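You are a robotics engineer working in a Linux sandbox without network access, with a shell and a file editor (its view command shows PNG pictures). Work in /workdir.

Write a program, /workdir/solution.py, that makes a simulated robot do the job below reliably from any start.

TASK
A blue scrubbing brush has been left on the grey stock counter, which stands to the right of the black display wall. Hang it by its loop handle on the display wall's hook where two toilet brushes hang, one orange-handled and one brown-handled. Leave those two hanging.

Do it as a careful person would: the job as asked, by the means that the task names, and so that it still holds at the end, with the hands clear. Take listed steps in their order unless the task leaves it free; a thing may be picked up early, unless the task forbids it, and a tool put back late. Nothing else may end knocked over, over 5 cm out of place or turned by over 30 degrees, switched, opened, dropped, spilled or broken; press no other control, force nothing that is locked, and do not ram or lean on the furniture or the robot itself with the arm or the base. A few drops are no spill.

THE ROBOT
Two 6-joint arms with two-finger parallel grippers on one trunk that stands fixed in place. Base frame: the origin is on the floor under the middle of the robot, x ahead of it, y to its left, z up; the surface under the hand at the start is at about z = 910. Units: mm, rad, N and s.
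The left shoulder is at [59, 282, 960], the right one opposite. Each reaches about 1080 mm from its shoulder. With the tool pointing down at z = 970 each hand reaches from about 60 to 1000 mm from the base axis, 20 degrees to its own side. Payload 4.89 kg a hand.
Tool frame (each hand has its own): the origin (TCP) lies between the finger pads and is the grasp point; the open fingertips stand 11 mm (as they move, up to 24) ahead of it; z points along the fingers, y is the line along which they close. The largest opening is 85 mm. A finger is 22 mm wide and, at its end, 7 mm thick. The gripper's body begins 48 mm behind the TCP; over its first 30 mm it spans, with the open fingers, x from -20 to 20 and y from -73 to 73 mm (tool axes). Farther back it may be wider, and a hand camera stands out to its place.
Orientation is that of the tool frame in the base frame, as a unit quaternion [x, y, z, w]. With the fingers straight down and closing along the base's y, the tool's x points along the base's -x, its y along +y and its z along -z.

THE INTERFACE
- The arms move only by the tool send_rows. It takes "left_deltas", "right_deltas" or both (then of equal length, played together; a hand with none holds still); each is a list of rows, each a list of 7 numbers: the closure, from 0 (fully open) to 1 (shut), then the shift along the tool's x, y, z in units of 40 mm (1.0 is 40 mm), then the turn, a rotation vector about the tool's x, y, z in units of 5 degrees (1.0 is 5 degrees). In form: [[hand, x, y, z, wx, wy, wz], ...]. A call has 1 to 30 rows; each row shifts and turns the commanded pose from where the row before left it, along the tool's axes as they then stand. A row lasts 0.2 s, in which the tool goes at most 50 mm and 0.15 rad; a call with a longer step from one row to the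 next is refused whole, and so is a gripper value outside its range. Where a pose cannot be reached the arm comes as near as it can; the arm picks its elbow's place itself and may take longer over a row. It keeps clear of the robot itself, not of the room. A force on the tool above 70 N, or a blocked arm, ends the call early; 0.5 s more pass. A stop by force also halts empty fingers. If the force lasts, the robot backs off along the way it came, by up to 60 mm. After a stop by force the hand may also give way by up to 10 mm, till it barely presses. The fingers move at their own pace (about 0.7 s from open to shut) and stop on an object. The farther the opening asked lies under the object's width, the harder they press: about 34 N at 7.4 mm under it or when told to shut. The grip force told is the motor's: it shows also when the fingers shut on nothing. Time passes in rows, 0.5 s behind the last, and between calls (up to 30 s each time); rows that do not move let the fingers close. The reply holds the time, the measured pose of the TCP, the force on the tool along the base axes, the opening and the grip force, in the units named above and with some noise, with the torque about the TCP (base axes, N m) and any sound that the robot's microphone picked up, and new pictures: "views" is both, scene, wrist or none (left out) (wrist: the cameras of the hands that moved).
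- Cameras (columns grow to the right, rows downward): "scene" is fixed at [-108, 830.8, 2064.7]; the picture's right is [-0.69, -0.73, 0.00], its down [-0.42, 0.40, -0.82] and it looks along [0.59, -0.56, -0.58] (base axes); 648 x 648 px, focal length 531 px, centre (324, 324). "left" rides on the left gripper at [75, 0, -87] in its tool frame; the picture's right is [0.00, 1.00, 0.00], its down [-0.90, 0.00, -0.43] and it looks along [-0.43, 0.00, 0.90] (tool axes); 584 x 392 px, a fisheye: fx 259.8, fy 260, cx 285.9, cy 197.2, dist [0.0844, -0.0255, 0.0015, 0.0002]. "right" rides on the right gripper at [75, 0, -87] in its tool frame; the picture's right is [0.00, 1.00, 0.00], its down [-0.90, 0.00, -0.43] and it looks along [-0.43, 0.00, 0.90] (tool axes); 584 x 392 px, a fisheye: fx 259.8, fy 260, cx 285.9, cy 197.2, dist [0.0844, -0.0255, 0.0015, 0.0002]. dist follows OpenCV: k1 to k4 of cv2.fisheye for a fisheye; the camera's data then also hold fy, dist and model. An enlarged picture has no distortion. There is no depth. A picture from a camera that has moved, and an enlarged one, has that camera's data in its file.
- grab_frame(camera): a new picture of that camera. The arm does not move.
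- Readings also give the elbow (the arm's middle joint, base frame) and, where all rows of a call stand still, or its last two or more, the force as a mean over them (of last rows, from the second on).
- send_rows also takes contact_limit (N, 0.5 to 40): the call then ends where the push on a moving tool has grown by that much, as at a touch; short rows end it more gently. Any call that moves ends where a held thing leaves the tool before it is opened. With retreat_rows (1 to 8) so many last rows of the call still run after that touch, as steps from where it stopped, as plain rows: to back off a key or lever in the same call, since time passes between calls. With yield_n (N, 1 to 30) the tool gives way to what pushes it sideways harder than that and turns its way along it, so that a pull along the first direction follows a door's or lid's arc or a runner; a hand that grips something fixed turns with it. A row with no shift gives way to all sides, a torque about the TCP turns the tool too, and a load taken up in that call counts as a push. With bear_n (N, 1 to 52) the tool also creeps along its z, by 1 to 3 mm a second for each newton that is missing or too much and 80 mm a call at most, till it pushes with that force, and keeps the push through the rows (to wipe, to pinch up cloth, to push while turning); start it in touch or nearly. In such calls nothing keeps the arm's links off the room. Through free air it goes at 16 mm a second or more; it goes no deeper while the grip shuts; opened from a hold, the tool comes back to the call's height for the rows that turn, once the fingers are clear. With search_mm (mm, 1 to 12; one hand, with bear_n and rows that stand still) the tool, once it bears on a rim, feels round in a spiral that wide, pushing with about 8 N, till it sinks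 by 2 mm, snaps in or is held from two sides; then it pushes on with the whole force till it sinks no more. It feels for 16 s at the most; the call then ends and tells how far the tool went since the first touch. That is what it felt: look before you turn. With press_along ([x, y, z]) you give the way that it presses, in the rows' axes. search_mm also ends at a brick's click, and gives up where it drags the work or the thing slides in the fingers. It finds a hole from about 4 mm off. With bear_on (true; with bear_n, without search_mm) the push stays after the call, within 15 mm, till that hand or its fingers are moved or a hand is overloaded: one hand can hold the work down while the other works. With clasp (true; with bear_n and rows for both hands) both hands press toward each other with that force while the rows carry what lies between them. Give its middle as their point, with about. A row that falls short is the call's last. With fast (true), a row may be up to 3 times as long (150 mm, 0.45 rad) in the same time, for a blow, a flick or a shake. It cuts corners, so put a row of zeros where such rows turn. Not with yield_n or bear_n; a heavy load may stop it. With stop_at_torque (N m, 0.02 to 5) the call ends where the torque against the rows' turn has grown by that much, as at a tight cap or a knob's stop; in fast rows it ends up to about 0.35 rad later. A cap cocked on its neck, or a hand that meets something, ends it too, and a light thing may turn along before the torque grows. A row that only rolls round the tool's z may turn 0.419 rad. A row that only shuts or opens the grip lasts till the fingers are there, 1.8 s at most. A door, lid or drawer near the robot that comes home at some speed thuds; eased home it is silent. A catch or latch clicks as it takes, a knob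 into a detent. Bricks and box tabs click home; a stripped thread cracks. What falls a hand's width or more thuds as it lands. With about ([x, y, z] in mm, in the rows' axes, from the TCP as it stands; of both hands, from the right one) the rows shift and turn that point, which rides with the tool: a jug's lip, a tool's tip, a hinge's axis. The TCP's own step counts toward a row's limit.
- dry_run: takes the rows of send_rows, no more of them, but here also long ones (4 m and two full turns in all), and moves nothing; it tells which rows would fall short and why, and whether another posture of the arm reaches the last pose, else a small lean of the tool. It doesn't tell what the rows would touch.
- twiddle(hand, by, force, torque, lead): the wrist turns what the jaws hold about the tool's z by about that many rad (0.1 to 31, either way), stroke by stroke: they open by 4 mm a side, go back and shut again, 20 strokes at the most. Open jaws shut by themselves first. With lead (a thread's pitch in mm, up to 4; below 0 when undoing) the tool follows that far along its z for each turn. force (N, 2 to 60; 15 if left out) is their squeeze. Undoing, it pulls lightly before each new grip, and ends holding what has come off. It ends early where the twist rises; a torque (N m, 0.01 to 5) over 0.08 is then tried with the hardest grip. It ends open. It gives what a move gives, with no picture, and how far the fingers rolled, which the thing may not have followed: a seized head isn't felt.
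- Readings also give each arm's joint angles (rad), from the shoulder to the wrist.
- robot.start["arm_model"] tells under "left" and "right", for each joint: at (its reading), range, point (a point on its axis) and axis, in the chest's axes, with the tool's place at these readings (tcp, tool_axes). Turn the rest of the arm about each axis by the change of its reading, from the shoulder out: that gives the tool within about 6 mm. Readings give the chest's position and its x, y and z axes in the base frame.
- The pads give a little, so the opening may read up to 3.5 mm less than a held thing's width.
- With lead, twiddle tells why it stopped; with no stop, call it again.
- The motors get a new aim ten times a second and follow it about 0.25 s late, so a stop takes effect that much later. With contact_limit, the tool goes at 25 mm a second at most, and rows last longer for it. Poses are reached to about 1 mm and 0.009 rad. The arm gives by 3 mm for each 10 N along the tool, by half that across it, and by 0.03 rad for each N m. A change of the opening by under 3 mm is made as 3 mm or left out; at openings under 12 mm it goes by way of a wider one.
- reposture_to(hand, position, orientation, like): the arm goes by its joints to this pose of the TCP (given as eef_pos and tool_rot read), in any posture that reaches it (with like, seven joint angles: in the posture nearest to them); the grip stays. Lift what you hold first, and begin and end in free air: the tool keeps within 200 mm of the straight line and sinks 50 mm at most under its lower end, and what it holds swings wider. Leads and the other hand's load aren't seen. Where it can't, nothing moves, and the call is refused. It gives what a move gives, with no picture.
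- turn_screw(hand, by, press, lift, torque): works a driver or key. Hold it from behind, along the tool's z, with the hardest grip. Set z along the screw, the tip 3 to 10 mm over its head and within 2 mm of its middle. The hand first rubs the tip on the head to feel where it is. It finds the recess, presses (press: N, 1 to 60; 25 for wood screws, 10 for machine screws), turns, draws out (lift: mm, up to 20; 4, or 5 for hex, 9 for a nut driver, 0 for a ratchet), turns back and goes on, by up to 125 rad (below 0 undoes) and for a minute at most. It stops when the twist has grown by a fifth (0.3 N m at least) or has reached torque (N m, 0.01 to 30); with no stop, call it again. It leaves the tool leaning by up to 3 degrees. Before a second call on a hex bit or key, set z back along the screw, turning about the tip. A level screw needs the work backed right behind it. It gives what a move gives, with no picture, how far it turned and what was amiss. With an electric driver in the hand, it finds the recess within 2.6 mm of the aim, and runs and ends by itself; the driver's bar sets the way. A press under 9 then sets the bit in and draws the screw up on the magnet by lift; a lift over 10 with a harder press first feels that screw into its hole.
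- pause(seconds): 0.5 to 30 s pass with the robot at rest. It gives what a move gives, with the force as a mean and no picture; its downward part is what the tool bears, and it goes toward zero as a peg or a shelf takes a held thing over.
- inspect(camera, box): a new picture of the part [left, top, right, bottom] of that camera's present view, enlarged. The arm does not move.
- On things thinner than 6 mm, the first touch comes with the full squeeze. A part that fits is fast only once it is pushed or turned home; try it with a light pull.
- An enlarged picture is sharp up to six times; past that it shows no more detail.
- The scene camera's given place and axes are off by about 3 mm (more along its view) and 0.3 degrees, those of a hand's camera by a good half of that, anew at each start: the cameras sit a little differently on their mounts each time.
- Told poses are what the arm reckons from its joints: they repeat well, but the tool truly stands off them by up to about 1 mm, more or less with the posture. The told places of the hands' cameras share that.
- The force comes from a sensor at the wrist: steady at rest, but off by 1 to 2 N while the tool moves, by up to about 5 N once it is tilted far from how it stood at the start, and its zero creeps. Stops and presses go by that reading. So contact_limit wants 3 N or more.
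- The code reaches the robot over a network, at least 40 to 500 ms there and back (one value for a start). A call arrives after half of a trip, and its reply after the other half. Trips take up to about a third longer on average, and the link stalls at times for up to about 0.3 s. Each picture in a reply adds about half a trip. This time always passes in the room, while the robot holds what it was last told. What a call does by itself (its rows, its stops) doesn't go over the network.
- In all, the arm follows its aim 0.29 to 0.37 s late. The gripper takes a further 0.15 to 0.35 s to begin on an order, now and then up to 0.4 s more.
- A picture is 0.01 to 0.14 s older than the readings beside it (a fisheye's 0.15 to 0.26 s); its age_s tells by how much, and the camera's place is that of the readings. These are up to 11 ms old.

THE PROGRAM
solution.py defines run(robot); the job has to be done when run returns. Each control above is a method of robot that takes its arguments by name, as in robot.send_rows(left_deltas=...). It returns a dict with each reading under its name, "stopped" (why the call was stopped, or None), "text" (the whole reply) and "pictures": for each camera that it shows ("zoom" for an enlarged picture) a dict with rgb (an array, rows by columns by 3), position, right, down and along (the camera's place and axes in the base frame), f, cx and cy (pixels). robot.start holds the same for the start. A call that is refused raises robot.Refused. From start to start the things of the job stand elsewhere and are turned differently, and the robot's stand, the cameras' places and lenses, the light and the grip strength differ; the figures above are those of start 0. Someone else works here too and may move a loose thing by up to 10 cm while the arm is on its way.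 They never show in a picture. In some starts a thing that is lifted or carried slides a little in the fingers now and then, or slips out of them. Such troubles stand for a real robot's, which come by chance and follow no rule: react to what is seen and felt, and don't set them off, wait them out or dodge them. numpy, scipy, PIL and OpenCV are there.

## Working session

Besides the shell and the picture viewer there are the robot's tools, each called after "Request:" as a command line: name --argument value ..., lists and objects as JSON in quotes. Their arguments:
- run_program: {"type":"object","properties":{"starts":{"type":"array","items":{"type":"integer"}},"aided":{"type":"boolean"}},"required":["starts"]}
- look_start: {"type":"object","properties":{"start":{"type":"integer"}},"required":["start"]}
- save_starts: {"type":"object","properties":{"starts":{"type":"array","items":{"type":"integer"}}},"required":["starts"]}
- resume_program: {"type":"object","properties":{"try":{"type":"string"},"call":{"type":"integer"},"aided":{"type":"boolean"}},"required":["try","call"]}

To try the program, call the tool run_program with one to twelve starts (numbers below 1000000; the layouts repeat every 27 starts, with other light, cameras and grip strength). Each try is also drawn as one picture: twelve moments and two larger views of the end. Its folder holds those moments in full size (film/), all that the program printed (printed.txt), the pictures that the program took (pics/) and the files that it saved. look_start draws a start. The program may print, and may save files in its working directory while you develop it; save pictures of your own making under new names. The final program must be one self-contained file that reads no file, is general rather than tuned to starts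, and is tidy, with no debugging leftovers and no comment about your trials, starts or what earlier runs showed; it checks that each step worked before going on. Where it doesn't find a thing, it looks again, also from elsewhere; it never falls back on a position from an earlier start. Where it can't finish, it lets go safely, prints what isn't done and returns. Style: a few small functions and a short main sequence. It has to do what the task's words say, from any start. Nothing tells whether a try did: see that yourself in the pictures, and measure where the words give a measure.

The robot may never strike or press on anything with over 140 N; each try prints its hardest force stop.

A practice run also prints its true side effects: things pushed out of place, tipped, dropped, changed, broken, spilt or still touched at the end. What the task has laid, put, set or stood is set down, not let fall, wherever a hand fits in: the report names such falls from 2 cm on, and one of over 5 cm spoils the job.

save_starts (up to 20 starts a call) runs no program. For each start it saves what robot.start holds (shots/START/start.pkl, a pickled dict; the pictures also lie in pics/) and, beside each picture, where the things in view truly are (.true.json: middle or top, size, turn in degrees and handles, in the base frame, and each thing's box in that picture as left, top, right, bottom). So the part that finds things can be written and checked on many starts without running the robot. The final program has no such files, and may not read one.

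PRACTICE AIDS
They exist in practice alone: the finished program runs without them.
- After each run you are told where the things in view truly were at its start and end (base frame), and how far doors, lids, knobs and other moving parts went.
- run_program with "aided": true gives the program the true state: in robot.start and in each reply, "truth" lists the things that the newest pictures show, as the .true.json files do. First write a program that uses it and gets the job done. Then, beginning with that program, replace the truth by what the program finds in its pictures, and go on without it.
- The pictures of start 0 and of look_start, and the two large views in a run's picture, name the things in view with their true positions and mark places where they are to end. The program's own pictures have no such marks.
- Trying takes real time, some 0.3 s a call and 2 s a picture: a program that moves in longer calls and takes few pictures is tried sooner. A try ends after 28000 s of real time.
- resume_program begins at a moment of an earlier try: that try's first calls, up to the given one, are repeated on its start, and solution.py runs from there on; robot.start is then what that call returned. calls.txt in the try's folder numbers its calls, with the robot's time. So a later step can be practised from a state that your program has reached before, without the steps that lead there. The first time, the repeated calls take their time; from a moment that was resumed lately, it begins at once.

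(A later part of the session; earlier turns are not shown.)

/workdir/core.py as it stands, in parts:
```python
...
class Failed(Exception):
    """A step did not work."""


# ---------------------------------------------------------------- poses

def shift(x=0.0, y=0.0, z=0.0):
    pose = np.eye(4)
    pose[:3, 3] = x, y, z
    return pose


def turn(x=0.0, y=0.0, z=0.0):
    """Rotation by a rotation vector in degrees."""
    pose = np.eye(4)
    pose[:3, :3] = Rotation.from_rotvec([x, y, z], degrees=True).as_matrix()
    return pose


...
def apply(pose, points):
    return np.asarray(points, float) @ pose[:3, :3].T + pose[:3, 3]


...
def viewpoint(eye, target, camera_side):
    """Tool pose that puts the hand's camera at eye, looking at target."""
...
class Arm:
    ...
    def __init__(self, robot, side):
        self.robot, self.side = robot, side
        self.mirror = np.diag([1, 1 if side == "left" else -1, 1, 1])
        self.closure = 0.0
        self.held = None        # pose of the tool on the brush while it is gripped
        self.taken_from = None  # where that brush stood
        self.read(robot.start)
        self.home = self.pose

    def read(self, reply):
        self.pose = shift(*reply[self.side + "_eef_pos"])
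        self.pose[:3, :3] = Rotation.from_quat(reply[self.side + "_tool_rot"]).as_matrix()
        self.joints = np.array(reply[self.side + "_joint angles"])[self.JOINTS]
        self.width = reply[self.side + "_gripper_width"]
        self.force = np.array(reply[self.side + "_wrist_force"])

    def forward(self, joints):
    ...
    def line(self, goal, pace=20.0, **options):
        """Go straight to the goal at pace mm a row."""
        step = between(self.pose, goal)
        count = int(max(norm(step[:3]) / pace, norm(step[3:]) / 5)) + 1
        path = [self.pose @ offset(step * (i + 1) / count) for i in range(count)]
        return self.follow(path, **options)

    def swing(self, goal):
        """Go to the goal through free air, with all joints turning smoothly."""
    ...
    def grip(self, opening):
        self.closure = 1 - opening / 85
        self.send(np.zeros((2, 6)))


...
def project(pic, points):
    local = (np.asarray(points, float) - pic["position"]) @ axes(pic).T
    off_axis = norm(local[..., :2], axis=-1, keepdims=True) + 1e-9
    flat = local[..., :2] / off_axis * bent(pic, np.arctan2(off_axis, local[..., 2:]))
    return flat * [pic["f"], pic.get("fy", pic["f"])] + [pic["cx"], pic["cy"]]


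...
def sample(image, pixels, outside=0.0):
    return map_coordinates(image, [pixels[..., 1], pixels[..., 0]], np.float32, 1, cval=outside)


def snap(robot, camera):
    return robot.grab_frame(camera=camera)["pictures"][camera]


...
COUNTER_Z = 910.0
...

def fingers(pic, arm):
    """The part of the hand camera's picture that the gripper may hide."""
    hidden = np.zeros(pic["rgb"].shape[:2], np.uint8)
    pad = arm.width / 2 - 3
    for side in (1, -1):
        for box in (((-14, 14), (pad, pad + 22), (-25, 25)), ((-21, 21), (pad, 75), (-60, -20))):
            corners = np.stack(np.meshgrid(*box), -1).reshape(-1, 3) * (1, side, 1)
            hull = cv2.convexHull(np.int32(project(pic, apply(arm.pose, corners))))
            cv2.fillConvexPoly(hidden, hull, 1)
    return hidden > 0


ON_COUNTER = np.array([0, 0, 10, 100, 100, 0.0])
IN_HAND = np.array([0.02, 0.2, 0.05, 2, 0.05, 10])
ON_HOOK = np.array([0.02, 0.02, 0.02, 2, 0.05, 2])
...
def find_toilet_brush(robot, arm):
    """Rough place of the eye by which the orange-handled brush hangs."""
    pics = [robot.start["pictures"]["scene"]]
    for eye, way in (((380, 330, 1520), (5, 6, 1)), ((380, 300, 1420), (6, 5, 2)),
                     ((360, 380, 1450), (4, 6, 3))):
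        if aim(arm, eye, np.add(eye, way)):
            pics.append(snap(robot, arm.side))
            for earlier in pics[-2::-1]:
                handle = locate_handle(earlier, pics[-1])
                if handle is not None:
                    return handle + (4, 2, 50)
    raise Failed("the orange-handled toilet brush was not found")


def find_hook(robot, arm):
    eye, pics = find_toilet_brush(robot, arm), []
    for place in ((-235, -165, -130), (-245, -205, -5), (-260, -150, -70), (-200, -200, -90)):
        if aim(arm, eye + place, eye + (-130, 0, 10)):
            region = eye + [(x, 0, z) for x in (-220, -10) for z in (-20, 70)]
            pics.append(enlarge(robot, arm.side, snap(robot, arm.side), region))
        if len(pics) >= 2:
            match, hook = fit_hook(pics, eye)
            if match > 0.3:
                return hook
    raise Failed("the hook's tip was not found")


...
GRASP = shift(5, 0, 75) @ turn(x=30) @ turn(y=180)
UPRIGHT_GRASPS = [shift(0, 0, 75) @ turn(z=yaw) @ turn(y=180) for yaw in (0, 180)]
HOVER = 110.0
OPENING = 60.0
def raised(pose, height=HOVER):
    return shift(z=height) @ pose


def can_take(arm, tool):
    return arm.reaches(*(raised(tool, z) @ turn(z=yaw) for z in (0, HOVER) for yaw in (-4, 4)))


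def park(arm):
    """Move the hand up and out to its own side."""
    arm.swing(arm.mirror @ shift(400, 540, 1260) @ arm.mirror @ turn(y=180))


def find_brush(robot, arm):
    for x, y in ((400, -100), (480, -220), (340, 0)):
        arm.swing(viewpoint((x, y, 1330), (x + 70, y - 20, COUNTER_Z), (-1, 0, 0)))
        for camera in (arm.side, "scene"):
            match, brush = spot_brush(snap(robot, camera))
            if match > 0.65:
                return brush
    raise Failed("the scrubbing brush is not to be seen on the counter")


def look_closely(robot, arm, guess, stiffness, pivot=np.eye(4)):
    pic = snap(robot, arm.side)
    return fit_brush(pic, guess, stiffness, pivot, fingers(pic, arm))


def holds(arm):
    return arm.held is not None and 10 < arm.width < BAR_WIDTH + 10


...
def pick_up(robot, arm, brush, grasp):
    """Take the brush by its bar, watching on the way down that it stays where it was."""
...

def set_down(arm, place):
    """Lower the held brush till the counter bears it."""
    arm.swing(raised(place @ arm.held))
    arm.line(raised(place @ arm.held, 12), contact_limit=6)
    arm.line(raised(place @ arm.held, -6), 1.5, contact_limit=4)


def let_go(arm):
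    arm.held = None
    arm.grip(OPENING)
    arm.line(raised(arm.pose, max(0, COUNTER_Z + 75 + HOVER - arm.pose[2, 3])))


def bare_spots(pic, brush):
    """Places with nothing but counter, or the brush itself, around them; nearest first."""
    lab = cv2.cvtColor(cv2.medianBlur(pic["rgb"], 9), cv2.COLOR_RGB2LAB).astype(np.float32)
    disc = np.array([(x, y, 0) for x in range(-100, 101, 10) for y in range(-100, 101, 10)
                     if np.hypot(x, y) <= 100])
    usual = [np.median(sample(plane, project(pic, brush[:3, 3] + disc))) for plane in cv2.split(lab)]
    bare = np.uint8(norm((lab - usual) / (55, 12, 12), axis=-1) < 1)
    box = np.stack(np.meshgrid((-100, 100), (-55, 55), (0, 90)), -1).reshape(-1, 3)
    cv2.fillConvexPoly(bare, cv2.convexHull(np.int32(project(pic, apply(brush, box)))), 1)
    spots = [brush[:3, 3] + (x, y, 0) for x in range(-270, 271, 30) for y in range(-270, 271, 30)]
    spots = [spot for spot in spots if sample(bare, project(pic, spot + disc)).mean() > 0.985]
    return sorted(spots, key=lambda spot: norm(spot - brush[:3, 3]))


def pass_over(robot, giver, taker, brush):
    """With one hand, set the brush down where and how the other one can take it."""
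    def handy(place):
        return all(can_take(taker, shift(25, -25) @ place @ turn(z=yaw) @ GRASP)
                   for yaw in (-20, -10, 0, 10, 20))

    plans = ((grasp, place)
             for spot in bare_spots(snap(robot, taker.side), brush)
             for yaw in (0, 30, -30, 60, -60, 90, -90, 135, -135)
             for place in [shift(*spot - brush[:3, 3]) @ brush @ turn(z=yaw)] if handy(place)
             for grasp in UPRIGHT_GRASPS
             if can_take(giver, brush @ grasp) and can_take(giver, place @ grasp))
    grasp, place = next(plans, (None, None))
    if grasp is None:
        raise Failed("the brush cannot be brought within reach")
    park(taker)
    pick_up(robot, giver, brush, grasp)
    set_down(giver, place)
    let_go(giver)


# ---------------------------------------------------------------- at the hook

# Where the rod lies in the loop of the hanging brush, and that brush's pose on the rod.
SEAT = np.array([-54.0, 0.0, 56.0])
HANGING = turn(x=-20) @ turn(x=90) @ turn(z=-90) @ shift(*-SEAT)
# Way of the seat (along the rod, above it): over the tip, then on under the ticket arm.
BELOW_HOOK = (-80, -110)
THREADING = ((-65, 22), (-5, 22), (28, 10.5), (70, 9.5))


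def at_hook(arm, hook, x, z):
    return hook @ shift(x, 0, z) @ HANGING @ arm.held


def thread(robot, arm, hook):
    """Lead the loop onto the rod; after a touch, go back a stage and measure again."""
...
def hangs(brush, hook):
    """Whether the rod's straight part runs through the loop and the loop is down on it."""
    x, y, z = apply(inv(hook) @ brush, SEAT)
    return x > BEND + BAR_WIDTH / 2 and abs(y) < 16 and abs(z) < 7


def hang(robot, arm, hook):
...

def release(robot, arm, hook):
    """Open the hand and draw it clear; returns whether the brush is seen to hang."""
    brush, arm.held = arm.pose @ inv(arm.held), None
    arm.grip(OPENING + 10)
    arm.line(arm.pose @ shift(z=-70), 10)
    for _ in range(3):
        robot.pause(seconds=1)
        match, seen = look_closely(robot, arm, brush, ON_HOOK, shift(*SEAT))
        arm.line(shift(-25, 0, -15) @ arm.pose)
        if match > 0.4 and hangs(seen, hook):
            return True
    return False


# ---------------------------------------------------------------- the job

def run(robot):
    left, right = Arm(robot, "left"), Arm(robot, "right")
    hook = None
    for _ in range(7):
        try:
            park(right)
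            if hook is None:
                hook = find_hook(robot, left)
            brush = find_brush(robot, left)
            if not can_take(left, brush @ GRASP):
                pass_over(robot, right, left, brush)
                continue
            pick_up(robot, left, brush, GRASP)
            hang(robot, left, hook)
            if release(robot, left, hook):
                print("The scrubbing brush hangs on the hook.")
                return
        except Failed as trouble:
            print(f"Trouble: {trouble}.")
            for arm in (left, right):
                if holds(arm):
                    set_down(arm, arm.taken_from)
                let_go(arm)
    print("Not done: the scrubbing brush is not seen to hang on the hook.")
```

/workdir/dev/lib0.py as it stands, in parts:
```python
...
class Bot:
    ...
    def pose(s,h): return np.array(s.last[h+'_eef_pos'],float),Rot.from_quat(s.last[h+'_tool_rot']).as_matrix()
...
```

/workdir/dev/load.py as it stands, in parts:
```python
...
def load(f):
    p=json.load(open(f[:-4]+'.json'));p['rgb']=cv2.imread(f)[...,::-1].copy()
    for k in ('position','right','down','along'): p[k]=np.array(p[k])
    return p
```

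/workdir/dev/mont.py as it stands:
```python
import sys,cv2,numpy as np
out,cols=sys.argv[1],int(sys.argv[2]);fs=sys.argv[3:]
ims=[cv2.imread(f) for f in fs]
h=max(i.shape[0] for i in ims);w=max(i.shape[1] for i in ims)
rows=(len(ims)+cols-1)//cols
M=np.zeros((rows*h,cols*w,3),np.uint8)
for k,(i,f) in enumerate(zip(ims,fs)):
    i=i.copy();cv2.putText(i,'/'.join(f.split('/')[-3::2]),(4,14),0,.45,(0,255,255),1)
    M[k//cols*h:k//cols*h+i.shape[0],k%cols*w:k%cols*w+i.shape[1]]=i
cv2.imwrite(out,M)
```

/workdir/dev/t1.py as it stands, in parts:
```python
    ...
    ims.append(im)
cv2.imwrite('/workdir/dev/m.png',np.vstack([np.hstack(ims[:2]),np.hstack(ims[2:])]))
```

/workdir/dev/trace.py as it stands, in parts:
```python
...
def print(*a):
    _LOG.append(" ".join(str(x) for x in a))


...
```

```bash
cd /workdir && cat dev/trace.py && cat runs/008_start2/log.txt | cut -c1-300 | head -60; ls runs
```

```text
# ======== development tracing
def _fmt(v):
    if isinstance(v, np.ndarray) and v.shape == (4, 4):
        return "<%s %s>" % (v[:3, 3].round(1), Rotation.from_matrix(v[:3, :3]).as_euler("xyz", degrees=True).round(1))
    if isinstance(v, tuple):
        return " ".join(_fmt(x) for x in v)
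    if isinstance(v, (float, np.floating)):
        return "%.2f" % v
    return str(v)


def _wrap(name, post=None):
    f = globals()[name]

    def g(*a, **k):
        r = f(*a, **k)
        print(name, post(a, r) if post else _fmt(r))
        return r
    globals()[name] = g


np.set_printoptions(precision=2, suppress=True, linewidth=200)
for _n in ("find_toilet_brush", "fit_hook", "spot_brush", "look_closely"):
    _wrap(_n)
_wrap("check_grip", lambda a, r: "%s seat %s" % (between(GRASP, a[1].held).round(1), apply(a[1].pose @ inv(a[1].held), SEAT).round(1)))
_wrap("hangs", lambda a, r: "%s %s" % (r, apply(inv(a[1]) @ a[0], SEAT).round(1)))
_wrap("bare_spots", lambda a, r: "%d %s" % (len(r), r[:2]))
_wrap("set_down", lambda a, r: _fmt(a[1]))


class _Spy:
    def __init__(self, robot):
        self._r, self.start, self.Refused, self.n = robot, robot.start, robot.Refused, 0

    def __getattr__(self, name):
        def call(**k):
            r = getattr(self._r, name)(**k)
            self.n += 1
            side = "right" if "right_deltas" in k else "left"
            if name == "send_rows":
                print("  #%d t=%s %s n=%d" % (self.n, r["t"], side, len(k[side + "_deltas"])), r[side + "_eef_pos"], "F", r[side + "_wrist_force"], "w", r[side + "_gripper_width"], r[side + "_grip_force"], "STOP " + r["stopped"] if r["stopped"] else "", [l for l in r["text"].split("\n") if "sound" in l or "heard" in l or "hardest" in l] or "")
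            for t in r.get("truth") or []:
                if t["name"] == "scrubbing brush" and name == "grab_frame":
                    print("  truth", t["centre"], t["yaw"], t["tilt"], t.get("handles"))
            return r
        return call


_run = run


def run(robot):
    _run(_Spy(robot))


import builtins as _b
_LOG = []


def print(*a):
    _LOG.append(" ".join(str(x) for x in a))


def run(robot):
    try:
        _run(_Spy(robot))
    finally:
        open("log.txt", "w").write("\n".join(_LOG) + "\n")
        for l in _LOG:
            if l.startswith(("Trouble", "The ", "Not", "fit_hook", "hangs", "set_down")) or ("STOP" in l and "as was asked" not in l):
                _b.print(l[:220])
  #1 t=3.3 right n=12 [399.6, -540.0, 1260.4] F [0.7, 0.4, -0.5] w 85.3 0.1  
  #2 t=10.2 left n=30 [583.2, 391.1, 1459.8] F [-0.3, 1.5, 2.5] w 85.3 0.1  
  #3 t=14.3 left n=16 [444.1, 425.2, 1506.0] F [0.0, 2.8, 2.0] w 85.3 0.0  
  truth [551.0, -286.0, 952.0] 38.0 0 [[544.0, -292.0, 985.0]]
find_toilet_brush [ 681.89  601.86 1650.65]
  #5 t=17.2 left n=8 [489.3, 533.4, 1564.7] F [0.4, 3.0, 3.2] w 85.3 0.1  
  truth [551.0, -286.0, 952.0] 38.0 0 [[544.0, -292.0, 985.0]]
  #8 t=20.5 left n=8 [480.9, 500.6, 1624.7] F [-1.0, 3.9, 2.2] w 85.3 0.1  
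  truth [551.0, -286.0, 952.0] 38.0 0 [[544.0, -292.0, 985.0]]
fit_hook 0.65 <[ 498.9  598.1 1655.1] [0. 0. 1.]>
  #11 t=28.8 left n=30 [647.2, 10.5, 1309.8] F [-0.2, 0.3, 0.7] w 85.3 0.0  
  #12 t=32.9 left n=16 [448.3, -105.0, 1227.5] F [1.0, 0.2, -0.3] w 85.3 0.0  
  truth [551.0, -286.0, 952.0] 38.0 0 [[544.0, -292.0, 985.0]]
spot_brush 0.56 <[ 502.6 -799.9  910.2] [  -0.     0.  -175.7]>
  truth [551.0, -286.0, 952.0] 38.0 0 [[544.0, -292.0, 985.0]]
spot_brush 0.98 <[ 552.5 -293.   909.7] [-0. -0. 38.]>
  truth [551.0, -286.0, 952.0] 38.0 0 [[544.0, -292.0, 985.0]]
bare_spots 0 []
Trouble: the brush cannot be brought within reach.
  #16 t=38.8 left n=2 [448.4, -105.0, 1227.4] F [1.1, -0.2, -0.3] w 60.5 0.0  
  #17 t=39.9 left n=1 [448.3, -105.0, 1227.4] F [0.9, 0.1, -0.3] w 60.5 0.0  
  #18 t=41.6 right n=2 [399.8, -540.0, 1260.4] F [-0.4, -0.4, 0.0] w 60.1 0.0  
  #19 t=42.7 right n=1 [399.8, -540.0, 1260.4] F [-0.2, -0.1, -0.2] w 60.1 0.1  
  #20 t=44.0 right n=2 [399.8, -539.9, 1259.4] F [-0.1, -0.7, -0.2] w 60.1 0.1  
  #21 t=45.3 left n=2 [448.7, -105.1, 1225.5] F [1.1, -0.2, -0.1] w 60.5 0.0  
  truth [551.0, -286.0, 952.0] 38.0 0 [[544.0, -292.0, 985.0]]
spot_brush 0.56 <[ 502.2 -798.6  910.4] [  -0.     0.  -176.4]>
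  truth [551.0, -286.0, 952.0] 38.0 0 [[544.0, -292.0, 985.0]]
spot_brush 0.98 <[ 553.2 -292.7  909.8] [-0. -0. 38.]>
  truth [551.0, -286.0, 952.0] 38.0 0 [[544.0, -292.0, 985.0]]
bare_spots 0 []
Trouble: the brush cannot be brought within reach.
  #25 t=50.1 left n=2 [448.6, -105.0, 1225.5] F [1.1, 0.5, 0.0] w 60.5 0.0  
  #26 t=51.1 left n=1 [448.6, -105.0, 1225.5] F [1.0, 0.3, 0.0] w 60.5 0.2  
  #27 t=52.4 right n=2 [399.8, -539.9, 1259.4] F [0.1, 0.0, 0.0] w 60.1 0.0  
  #28 t=53.5 right n=1 [399.8, -539.9, 1259.4] F [0.0, -0.6, -0.2] w 60.1 0.1  
  #29 t=54.8 right n=2 [400.8, -540.3, 1260.1] F [-0.3, -0.1, -0.1] w 60.5 0.0  
  #30 t=56.1 left n=2 [447.4, -104.6, 1225.5] F [0.0, 0.4, -0.2] w 60.5 0.0  
  truth [551.0, -286.0, 952.0] 38.0 0 [[544.0, -292.0, 985.0]]
spot_brush 0.57 <[ 501.9 -798.5  910.3] [  -0.     0.  -176.3]>
  truth [551.0, -286.0, 952.0] 38.0 0 [[544.0, -292.0, 985.0]]
spot_brush 0.98 <[ 553.1 -293.   909.7] [-0.  -0.  37.8]>
  truth [551.0, -286.0, 952.0] 38.0 0 [[544.0, -292.0, 985.0]]
bare_spots 1 [array([ 583.06, -322.99,  909.74])]
Trouble: the brush cannot be brought within reach.
  #34 t=61.0 left n=2 [447.4, -104.7, 1225.5] F [0.4, 0.4, -0.1] w 60.5 0.0  
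  #35 t=62.1 left n=1 [447.4, -104.7, 1225.5] F [0.2, 0.5, -0.2] w 60.5 0.0  
  #36 t=63.4 right n=2 [400.5, -540.1, 1260.3] F [-0.4, -0.5, 0.0] w 60.5 0.0  
  #37 t=64.4 right n=1 [400.5, -540.2, 1260.3] F [-0.4, -0.1, -0.2] w 60.5 0.0  
  #38 t=65.7 right n=2 [399.2, -540.0, 1260.2] F [-0.2, -0.2, 0.4] w 60.5 0.0  
  #39 t=67.0 left n=2 [448.3, -105.1, 1225.5] F [-0.1, 0.1, 0.0] w 60.5 0.2  
  truth [551.0, -286.0, 952.0] 38.0 0 [[544.0, -292.0, 985.0]]
spot_brush 0.56 <[ 502.  -798.3  910.3] [  -0.     0.  -176.2]>
  truth [551.0, -286.0, 952.0] 38.0 0 [[544.0, -292.0, 985.0]]
spot_brush 0.98 <[ 553.  -293.1  909.7] [-0. -0. 38.]>
  truth [551.0, -286.0, 952.0] 38.0 0 [[544.0, -292.0, 985.0]]
bare_spots 0 []
Trouble: the brush cannot be brought within reach.
  #43 t=71.9 left n=2 [448.2, -105.1, 1225.5] F [0.0, 0.2, 0.0] w 60.5 0.0  
  #44 t=73.0 left n=1 [448.2, -105.1, 1225.5] F [0.1, 0.4, 0.2] w 60.5 0.1  
002_start1
003_start0
004_start4
005_start0
006_start0
007_start0
008_start1
008_start12
008_start2
008_start3
008_start5
008_start9
```

```bash
cd /workdir && ls runs/008_start2/pics | head -30
```

```text
000_left.json
000_left.png
000_right.json
000_right.png
000_scene.json
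000_scene.png
005_left.json
005_left.png
008_left.json
008_left.png
009_zoom.json
009_zoom.png
011_left.json
011_left.png
012_zoom.json
012_zoom.png
016_left.json
016_left.png
017_scene.json
017_scene.png
018_left.json
018_left.png
026_left.json
026_left.png
027_scene.json
027_scene.png
028_left.json
028_left.png
036_left.json
036_left.png
```

```bash
cd /workdir && python3 dev/mont.py /tmp/m.png 2 runs/008_start2/pics/018_left.png runs/008_start2/pics/017_scene.png
```

```text
(no output)
```

View /tmp/m.png

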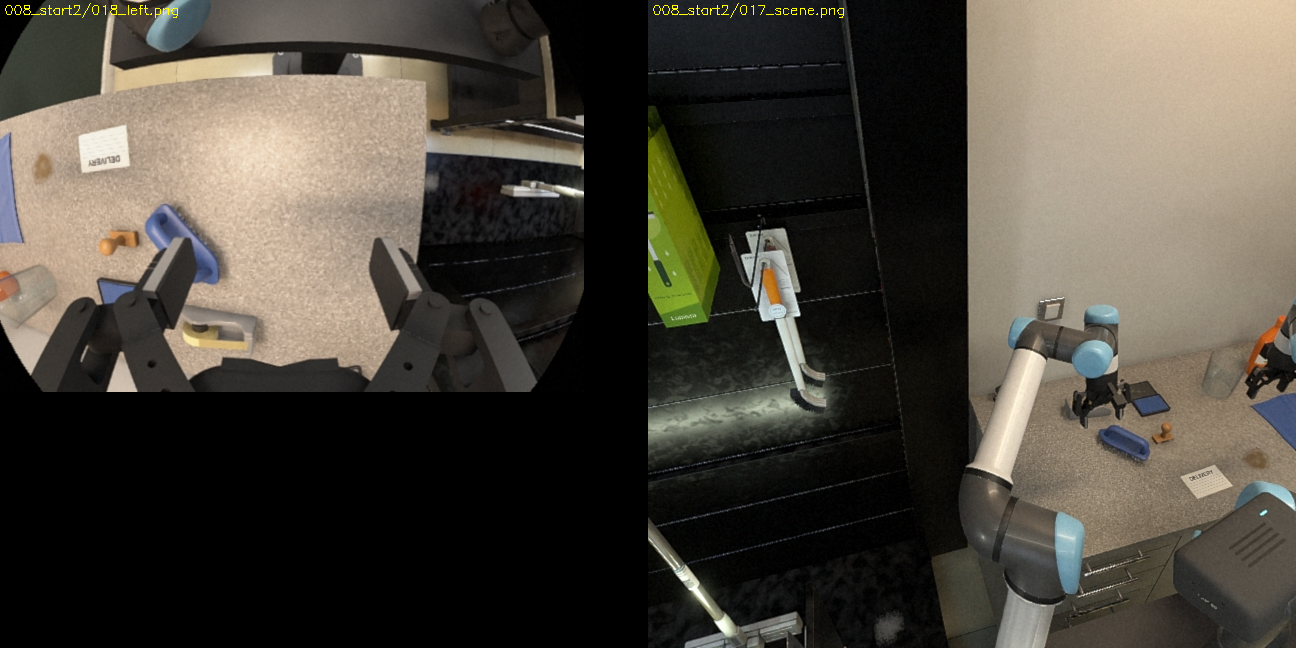

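```bash
cd /workdir && cat dev/load.py && cat > dev/t10.py <<'E'
import sys; sys.path.insert(0,'/workdir/dev')
from load import *
from core import *
import glob
out=[]
for f in ['runs/008_start2/pics/018_left.png']+[sorted(glob.glob(d+'/pics/01[4-9]_left.png'))[0] for d in sorted(glob.glob('runs/008_*'))]:
    pic=load(f)
    xs,ys=np.arange(150,800,4),np.arange(-600,250,4)
    grid=np.stack(np.meshgrid(xs,ys,[COUNTER_Z],indexing='ij'),-1)[:,:,0]
    px=np.float32(project(pic,grid))
    top=cv2.remap(cv2.medianBlur(pic['rgb'],5),px,None,cv2.INTER_LINEAR)
    lab=cv2.GaussianBlur(cv2.cvtColor(top,cv2.COLOR_RGB2LAB).astype(np.float32),(0,0),1.5)
    g=norm(np.array(np.gradient(lab*(1,2,2),axis=(0,1))),axis=(0,-1))
    print(f,np.percentile(g[40:90,100:160],[50,90,99,100]))
    vis=top.copy(); vis[g>4]=(255,0,0)
    out.append(np.vstack([top,vis,np.uint8(np.clip(g*25,0,255))[...,None].repeat(3,-1)]))
cv2.imwrite('/tmp/m.png',np.hstack(out)[...,::-1])
E
python3 dev/t10.py
```

```text
import json,cv2,numpy as np,glob,sys
sys.path.insert(0,'/workdir')
np.set_printoptions(precision=2,suppress=True,linewidth=200)
def load(f):
    p=json.load(open(f[:-4]+'.json'));p['rgb']=cv2.imread(f)[...,::-1].copy()
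    for k in ('position','right','down','along'): p[k]=np.array(p[k])
    return p
runs/008_start2/pics/018_left.png [1.56 2.99 4.02 4.61]
runs/008_start1/pics/016_left.png [ 2.43 12.97 19.45 23.5 ]
runs/008_start12/pics/016_left.png [ 1.93 14.7  25.73 29.19]
runs/008_start2/pics/016_left.png [1.63 3.07 4.11 4.72]
runs/008_start3/pics/016_left.png [ 2.55 14.17 20.01 22.41]
runs/008_start5/pics/016_left.png [ 1.63  3.24 10.06 14.18]
runs/008_start9/pics/016_left.png [ 1.69  6.32 14.56 16.4 ]
```

View /tmp/m.png

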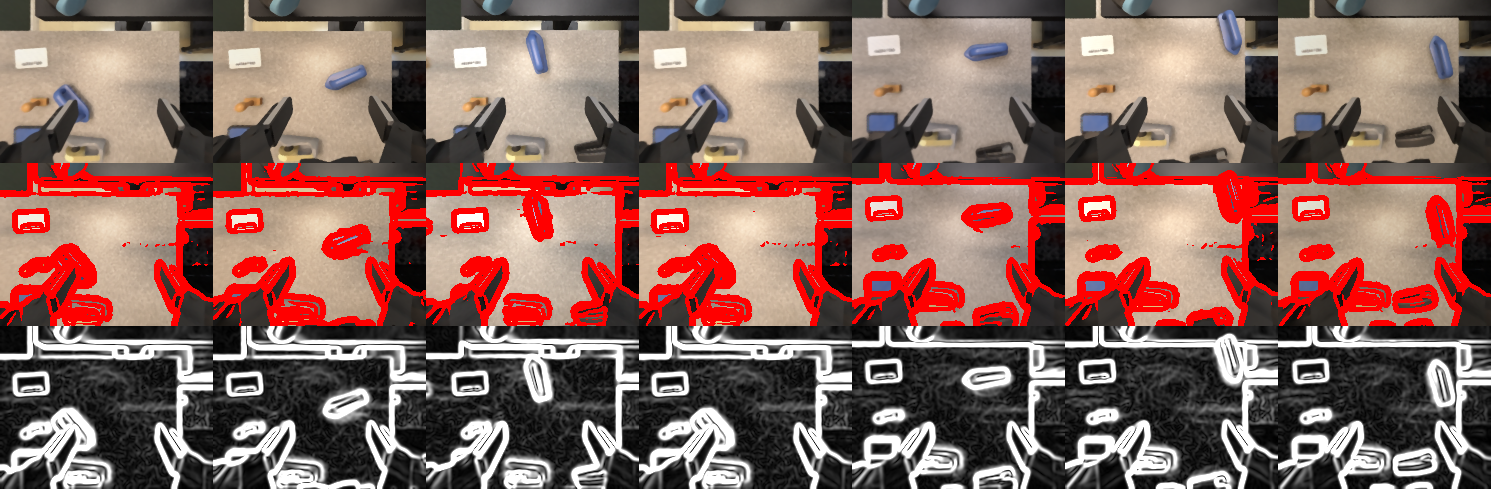

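```bash
cd /workdir && python3 - <<'E'
import re
s=open('core.py').read()
a=s.index('def bare_spots'); b=s.index('def pass_over')
s=s[:a]+'''def bare_spots(pic, brush):
    """Places with nothing but plain counter, or the brush itself, around them; nearest first."""
    steps = np.arange(-400, 401, 4)
    grid = brush[:3, 3] + np.stack(np.meshgrid(steps, steps, 0), -1)[:, :, 0]
    pixels = np.float32(project(pic, grid))
    top_view = cv2.remap(cv2.medianBlur(pic["rgb"], 5), pixels, None, cv2.INTER_LINEAR)
    lab = cv2.GaussianBlur(np.float32(cv2.cvtColor(top_view, cv2.COLOR_RGB2LAB)), (0, 0), 1.5)
    plain = (norm(np.gradient(lab * (1, 2, 2), axis=(0, 1)), axis=(0, -1)) < 7) & (lab[..., 0] > 70)
    itself = sample(covered_by(pic, brush, [((-100, 100), (-55, 55), (0, 90))]), pixels) > 0.5
    room = 4 * cv2.distanceTransform(np.uint8(np.pad(plain | itself, 1)), cv2.DIST_L2, 5)
    spots = grid[::7, ::7][room[1:-1:7, 1:-1:7] > 105]
    return sorted(spots, key=lambda spot: norm(spot - brush[:3, 3]))


'''+s[b:]
a=s.index('def fingers'); b=s.index('ON_COUNTER =')
s=s[:a]+'''def fingers(pic, arm):
    """The part of the hand camera's picture that the gripper may hide."""
    pad = arm.width / 2 - 3
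    tips = [((-14, 14), (side * pad, side * (pad + 22)), (-25, 25)) for side in (1, -1)]
    links = [((-21, 21), (side * pad, side * 75), (-60, -20)) for side in (1, -1)]
    return covered_by(pic, arm.pose, tips + links)


# How firmly a fit keeps to its guess: shifts along x, y, z, then turns about them.
'''+s[b:]
s=s.replace('''def snap(robot, camera):''','''def covered_by(pic, pose, boxes):
    """Mask of what these boxes (x, y and z ranges in the pose's axes) cover in the picture."""
    mask = np.zeros(pic["rgb"].shape[:2], np.uint8)
    for box in boxes:
        corners = apply(pose, np.stack(np.meshgrid(*box), -1).reshape(-1, 3))
        cv2.fillConvexPoly(mask, cv2.convexHull(np.int32(project(pic, corners))), 1)
    return mask > 0


def snap(robot, camera):''')
s=s.replace("(x + 70, y - 20, COUNTER_Z)","(x + 150, y - 20, COUNTER_Z)")
s=s.replace("        self.home = self.pose\n","")
s=s.replace('''        self.force = np.array(reply[self.side + "_wrist_force"])\n''','')
s=s.replace('''    """A step did not work."""
''','''    """A step did not work."""


class NotFound(Failed):
    """A thing was not seen from any viewpoint."""
''')
s=s.replace('raise Failed("the orange-handled','raise NotFound("the orange-handled').replace('raise Failed("the hook\'s tip','raise NotFound("the hook\'s tip').replace('raise Failed("the scrubbing brush is not to be seen','raise NotFound("the scrubbing brush is not to be seen')
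a=s.index('def set_down'); b=s.index('def bare_spots')
s=s[:a]+'''def set_down(arm, place):
    """Lower the held brush till the counter bears it."""
    arm.swing(raised(place @ arm.held))
    arm.line(raised(place @ arm.held, 12), contact_limit=6)
    arm.line(raised(place @ arm.held, -6), 1.5, contact_limit=4)


def let_go(arm):
    arm.held = None
    arm.grip(OPENING)
    arm.line(raised(arm.pose, max(0, COUNTER_Z + 75 + HOVER - arm.pose[2, 3])))


def recover(trouble, *arms):
    """Put back what is held, and open and lift the hands."""
    print(f"Trouble: {trouble}.")
    for arm in arms:
        if holds(arm):
            set_down(arm, arm.taken_from)
        let_go(arm)


'''+s[b:]
s=s.replace('''    let_go(giver)

''','''    let_go(giver)


def fetch(robot, arm, helper):
    """Get the brush into the arm's hand, with the other one's help where it stands awkwardly."""
    for _ in range(6):
        brush = find_brush(robot, arm)
        try:
            if can_take(arm, brush @ GRASP):
                pick_up(robot, arm, brush, GRASP)
                return
            pass_over(robot, helper, arm, brush)
        except Failed as trouble:
            recover(trouble, arm, helper)
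        park(helper)
    raise Failed("the brush could not be picked up")

''')
a=s.index('def release')
s=s[:a]+'''def release(robot, arm, hook):
    """Open the hand, draw it clear and see that the brush hangs."""
    brush, arm.held = arm.pose @ inv(arm.held), None
    arm.grip(OPENING + 10)
    arm.line(arm.pose @ shift(z=-70), 10)
    for _ in range(3):
        robot.pause(seconds=1)
        match, seen = look_closely(robot, arm, brush, ON_HOOK, shift(*SEAT))
        arm.line(shift(-25, 0, -15) @ arm.pose)
        if match > 0.4 and hangs(seen, hook):
            return
    raise Failed("the brush is not seen on the hook")


# ---------------------------------------------------------------- the job

def attempt(robot, left, right):
    """One go at the whole job; returns whether the brush hangs."""
    try:
        park(right)
        hook = find_hook(robot, left)
        fetch(robot, left, right)
        hang(robot, left, hook)
        release(robot, left, hook)
        return True
    except Failed as trouble:
        recover(trouble, left, right)
        return False


def run(robot):
    left, right = Arm(robot, "left"), Arm(robot, "right")
    try:
        if not any(attempt(robot, left, right) for _ in range(4)):
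            raise Failed("every attempt went wrong")
        print("The scrubbing brush hangs on the hook.")
    except (Failed, NotFound, robot.Refused) as reason:
        print(f"Not done: the scrubbing brush is not hung up, as {reason}.")
'''
s=s.replace("class NotFound(Failed):","class NotFound(Exception):")
open('core.py','w').write(s)
E
cat > dev/t11.py <<'E'
import sys,pickle,time; sys.path.insert(0,'/workdir/dev')
from load import *
from core import *
s=pickle.load(open('shots/2/start.pkl','rb'))
R=type('R',(),{'start':s})
L,Rr=Arm(R,'left'),Arm(R,'right')
pic=load('runs/008_start2/pics/018_left.png')
brush=shift(552.5,-293,910)@turn(z=38)
t=time.time(); sp=bare_spots(pic,brush); print(len(sp),sp[:3],time.time()-t)
def handy(place):
    return all(can_take(L, shift(25, -25) @ place @ turn(z=yaw) @ GRASP) for yaw in (-20, -10, 0, 10, 20))
plans = ((grasp, place) for spot in sp for yaw in (0, 30, -30, 60, -60, 90, -90, 135, -135)
             for place in [shift(*spot - brush[:3, 3]) @ brush @ turn(z=yaw)] if handy(place)
             for grasp in UPRIGHT_GRASPS if can_take(Rr, brush @ grasp) and can_take(Rr, place @ grasp))
print(next(plans,None),time.time()-t)
# map of direct reach
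for y in range(-350,101,50):
    print(y,[ ''.join('#' if can_take(L,shift(x,y,910)@turn(z=a)@GRASP) else '.' for a in range(0,360,20)) for x in (290,370,450,530,610)])
E
python3 dev/t11.py
```

```text
69 [array([ 544.5, -301. ,  910. ]), array([ 572.5, -301. ,  910. ]), array([ 544.5, -273. ,  910. ])] 0.15378999710083008
(array([[ 1., -0., -0.,  0.],
       [-0., -1.,  0.,  0.],
       [-0.,  0., -1., 75.],
       [ 0.,  0.,  0.,  1.]]), array([[  -0.99,   -0.12,    0.  ,  544.5 ],
       [   0.12,   -0.99,    0.  , -273.  ],
       [   0.  ,    0.  ,    1.  ,  910.  ],
       [   0.  ,    0.  ,    0.  ,    1.  ]])) 0.1676187515258789
-350 ['.....#.########...', '........#######...', '........#######...', '........######....', '.........####.....']
-300 ['....##.#########..', '.....##.########..', '......#.########..', '........#######...', '........######....']
-250 ['...###..##########', '....###.#########.', '......#.#########.', '........########..', '........#######...']
-200 ['#######.##########', '#..####.##########', '.....##.##########', '......#.#########.', '........########..']
-150 ['#######.##########', '#######.##########', '#..####.##########', '.....##.##########', '.......#.########.']
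-100 ['#######.##########', '#######.##########', '#######..#########', '#...####.#########', '......##.#########']
-50 ['#######.##########', '#######..#########', '########.#########', '########.#########', '#....###.#########']
0 ['########.#########', '########.#########', '########.#########', '########.#########', '##..####.#########']
50 ['########.#########', '########.#########', '########.#########', '########.#########', '########.#########']
100 ['########.#########', '########.#########', '#########.########', '#########.########', '#########.########']
```

```bash
cd /workdir && python3 - <<'E'
s=open('core.py').read()
s=s.replace('''around them; nearest first."""''','''around them; roomiest first."""''')
s=s.replace('''    spots = grid[::7, ::7][room[1:-1:7, 1:-1:7] > 105]
    return sorted(spots, key=lambda spot: norm(spot - brush[:3, 3]))
''','''    spots, room = grid[::7, ::7].reshape(-1, 3), room[1:-1:7, 1:-1:7].ravel()
    return [spots[i] for i in np.argsort(-room) if room[i] > 100]
''')
open('core.py','w').write(s)
E
python3 dev/t11.py | head -9; cat core.py dev/trace.py > solution.py
```

```text
74 [array([ 488.5, -189. ,  910. ]), array([ 488.5, -217. ,  910. ]), array([ 488.5, -161. ,  910. ])] 0.13981389999389648
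(array([[-1.,  0.,  0.,  0.],
       [ 0.,  1.,  0.,  0.],
       [-0.,  0., -1., 75.],
       [ 0.,  0.,  0.,  1.]]), array([[  -0.12,    0.99,    0.  ,  488.5 ],
       [  -0.99,   -0.12,    0.  , -189.  ],
       [   0.  ,    0.  ,    1.  ,  910.  ],
       [   0.  ,    0.  ,    0.  ,    1.  ]])) 0.15166354179382324
-350 ['.....#.########...', '........#######...', '........#######...', '........######....', '.........####.....']
```

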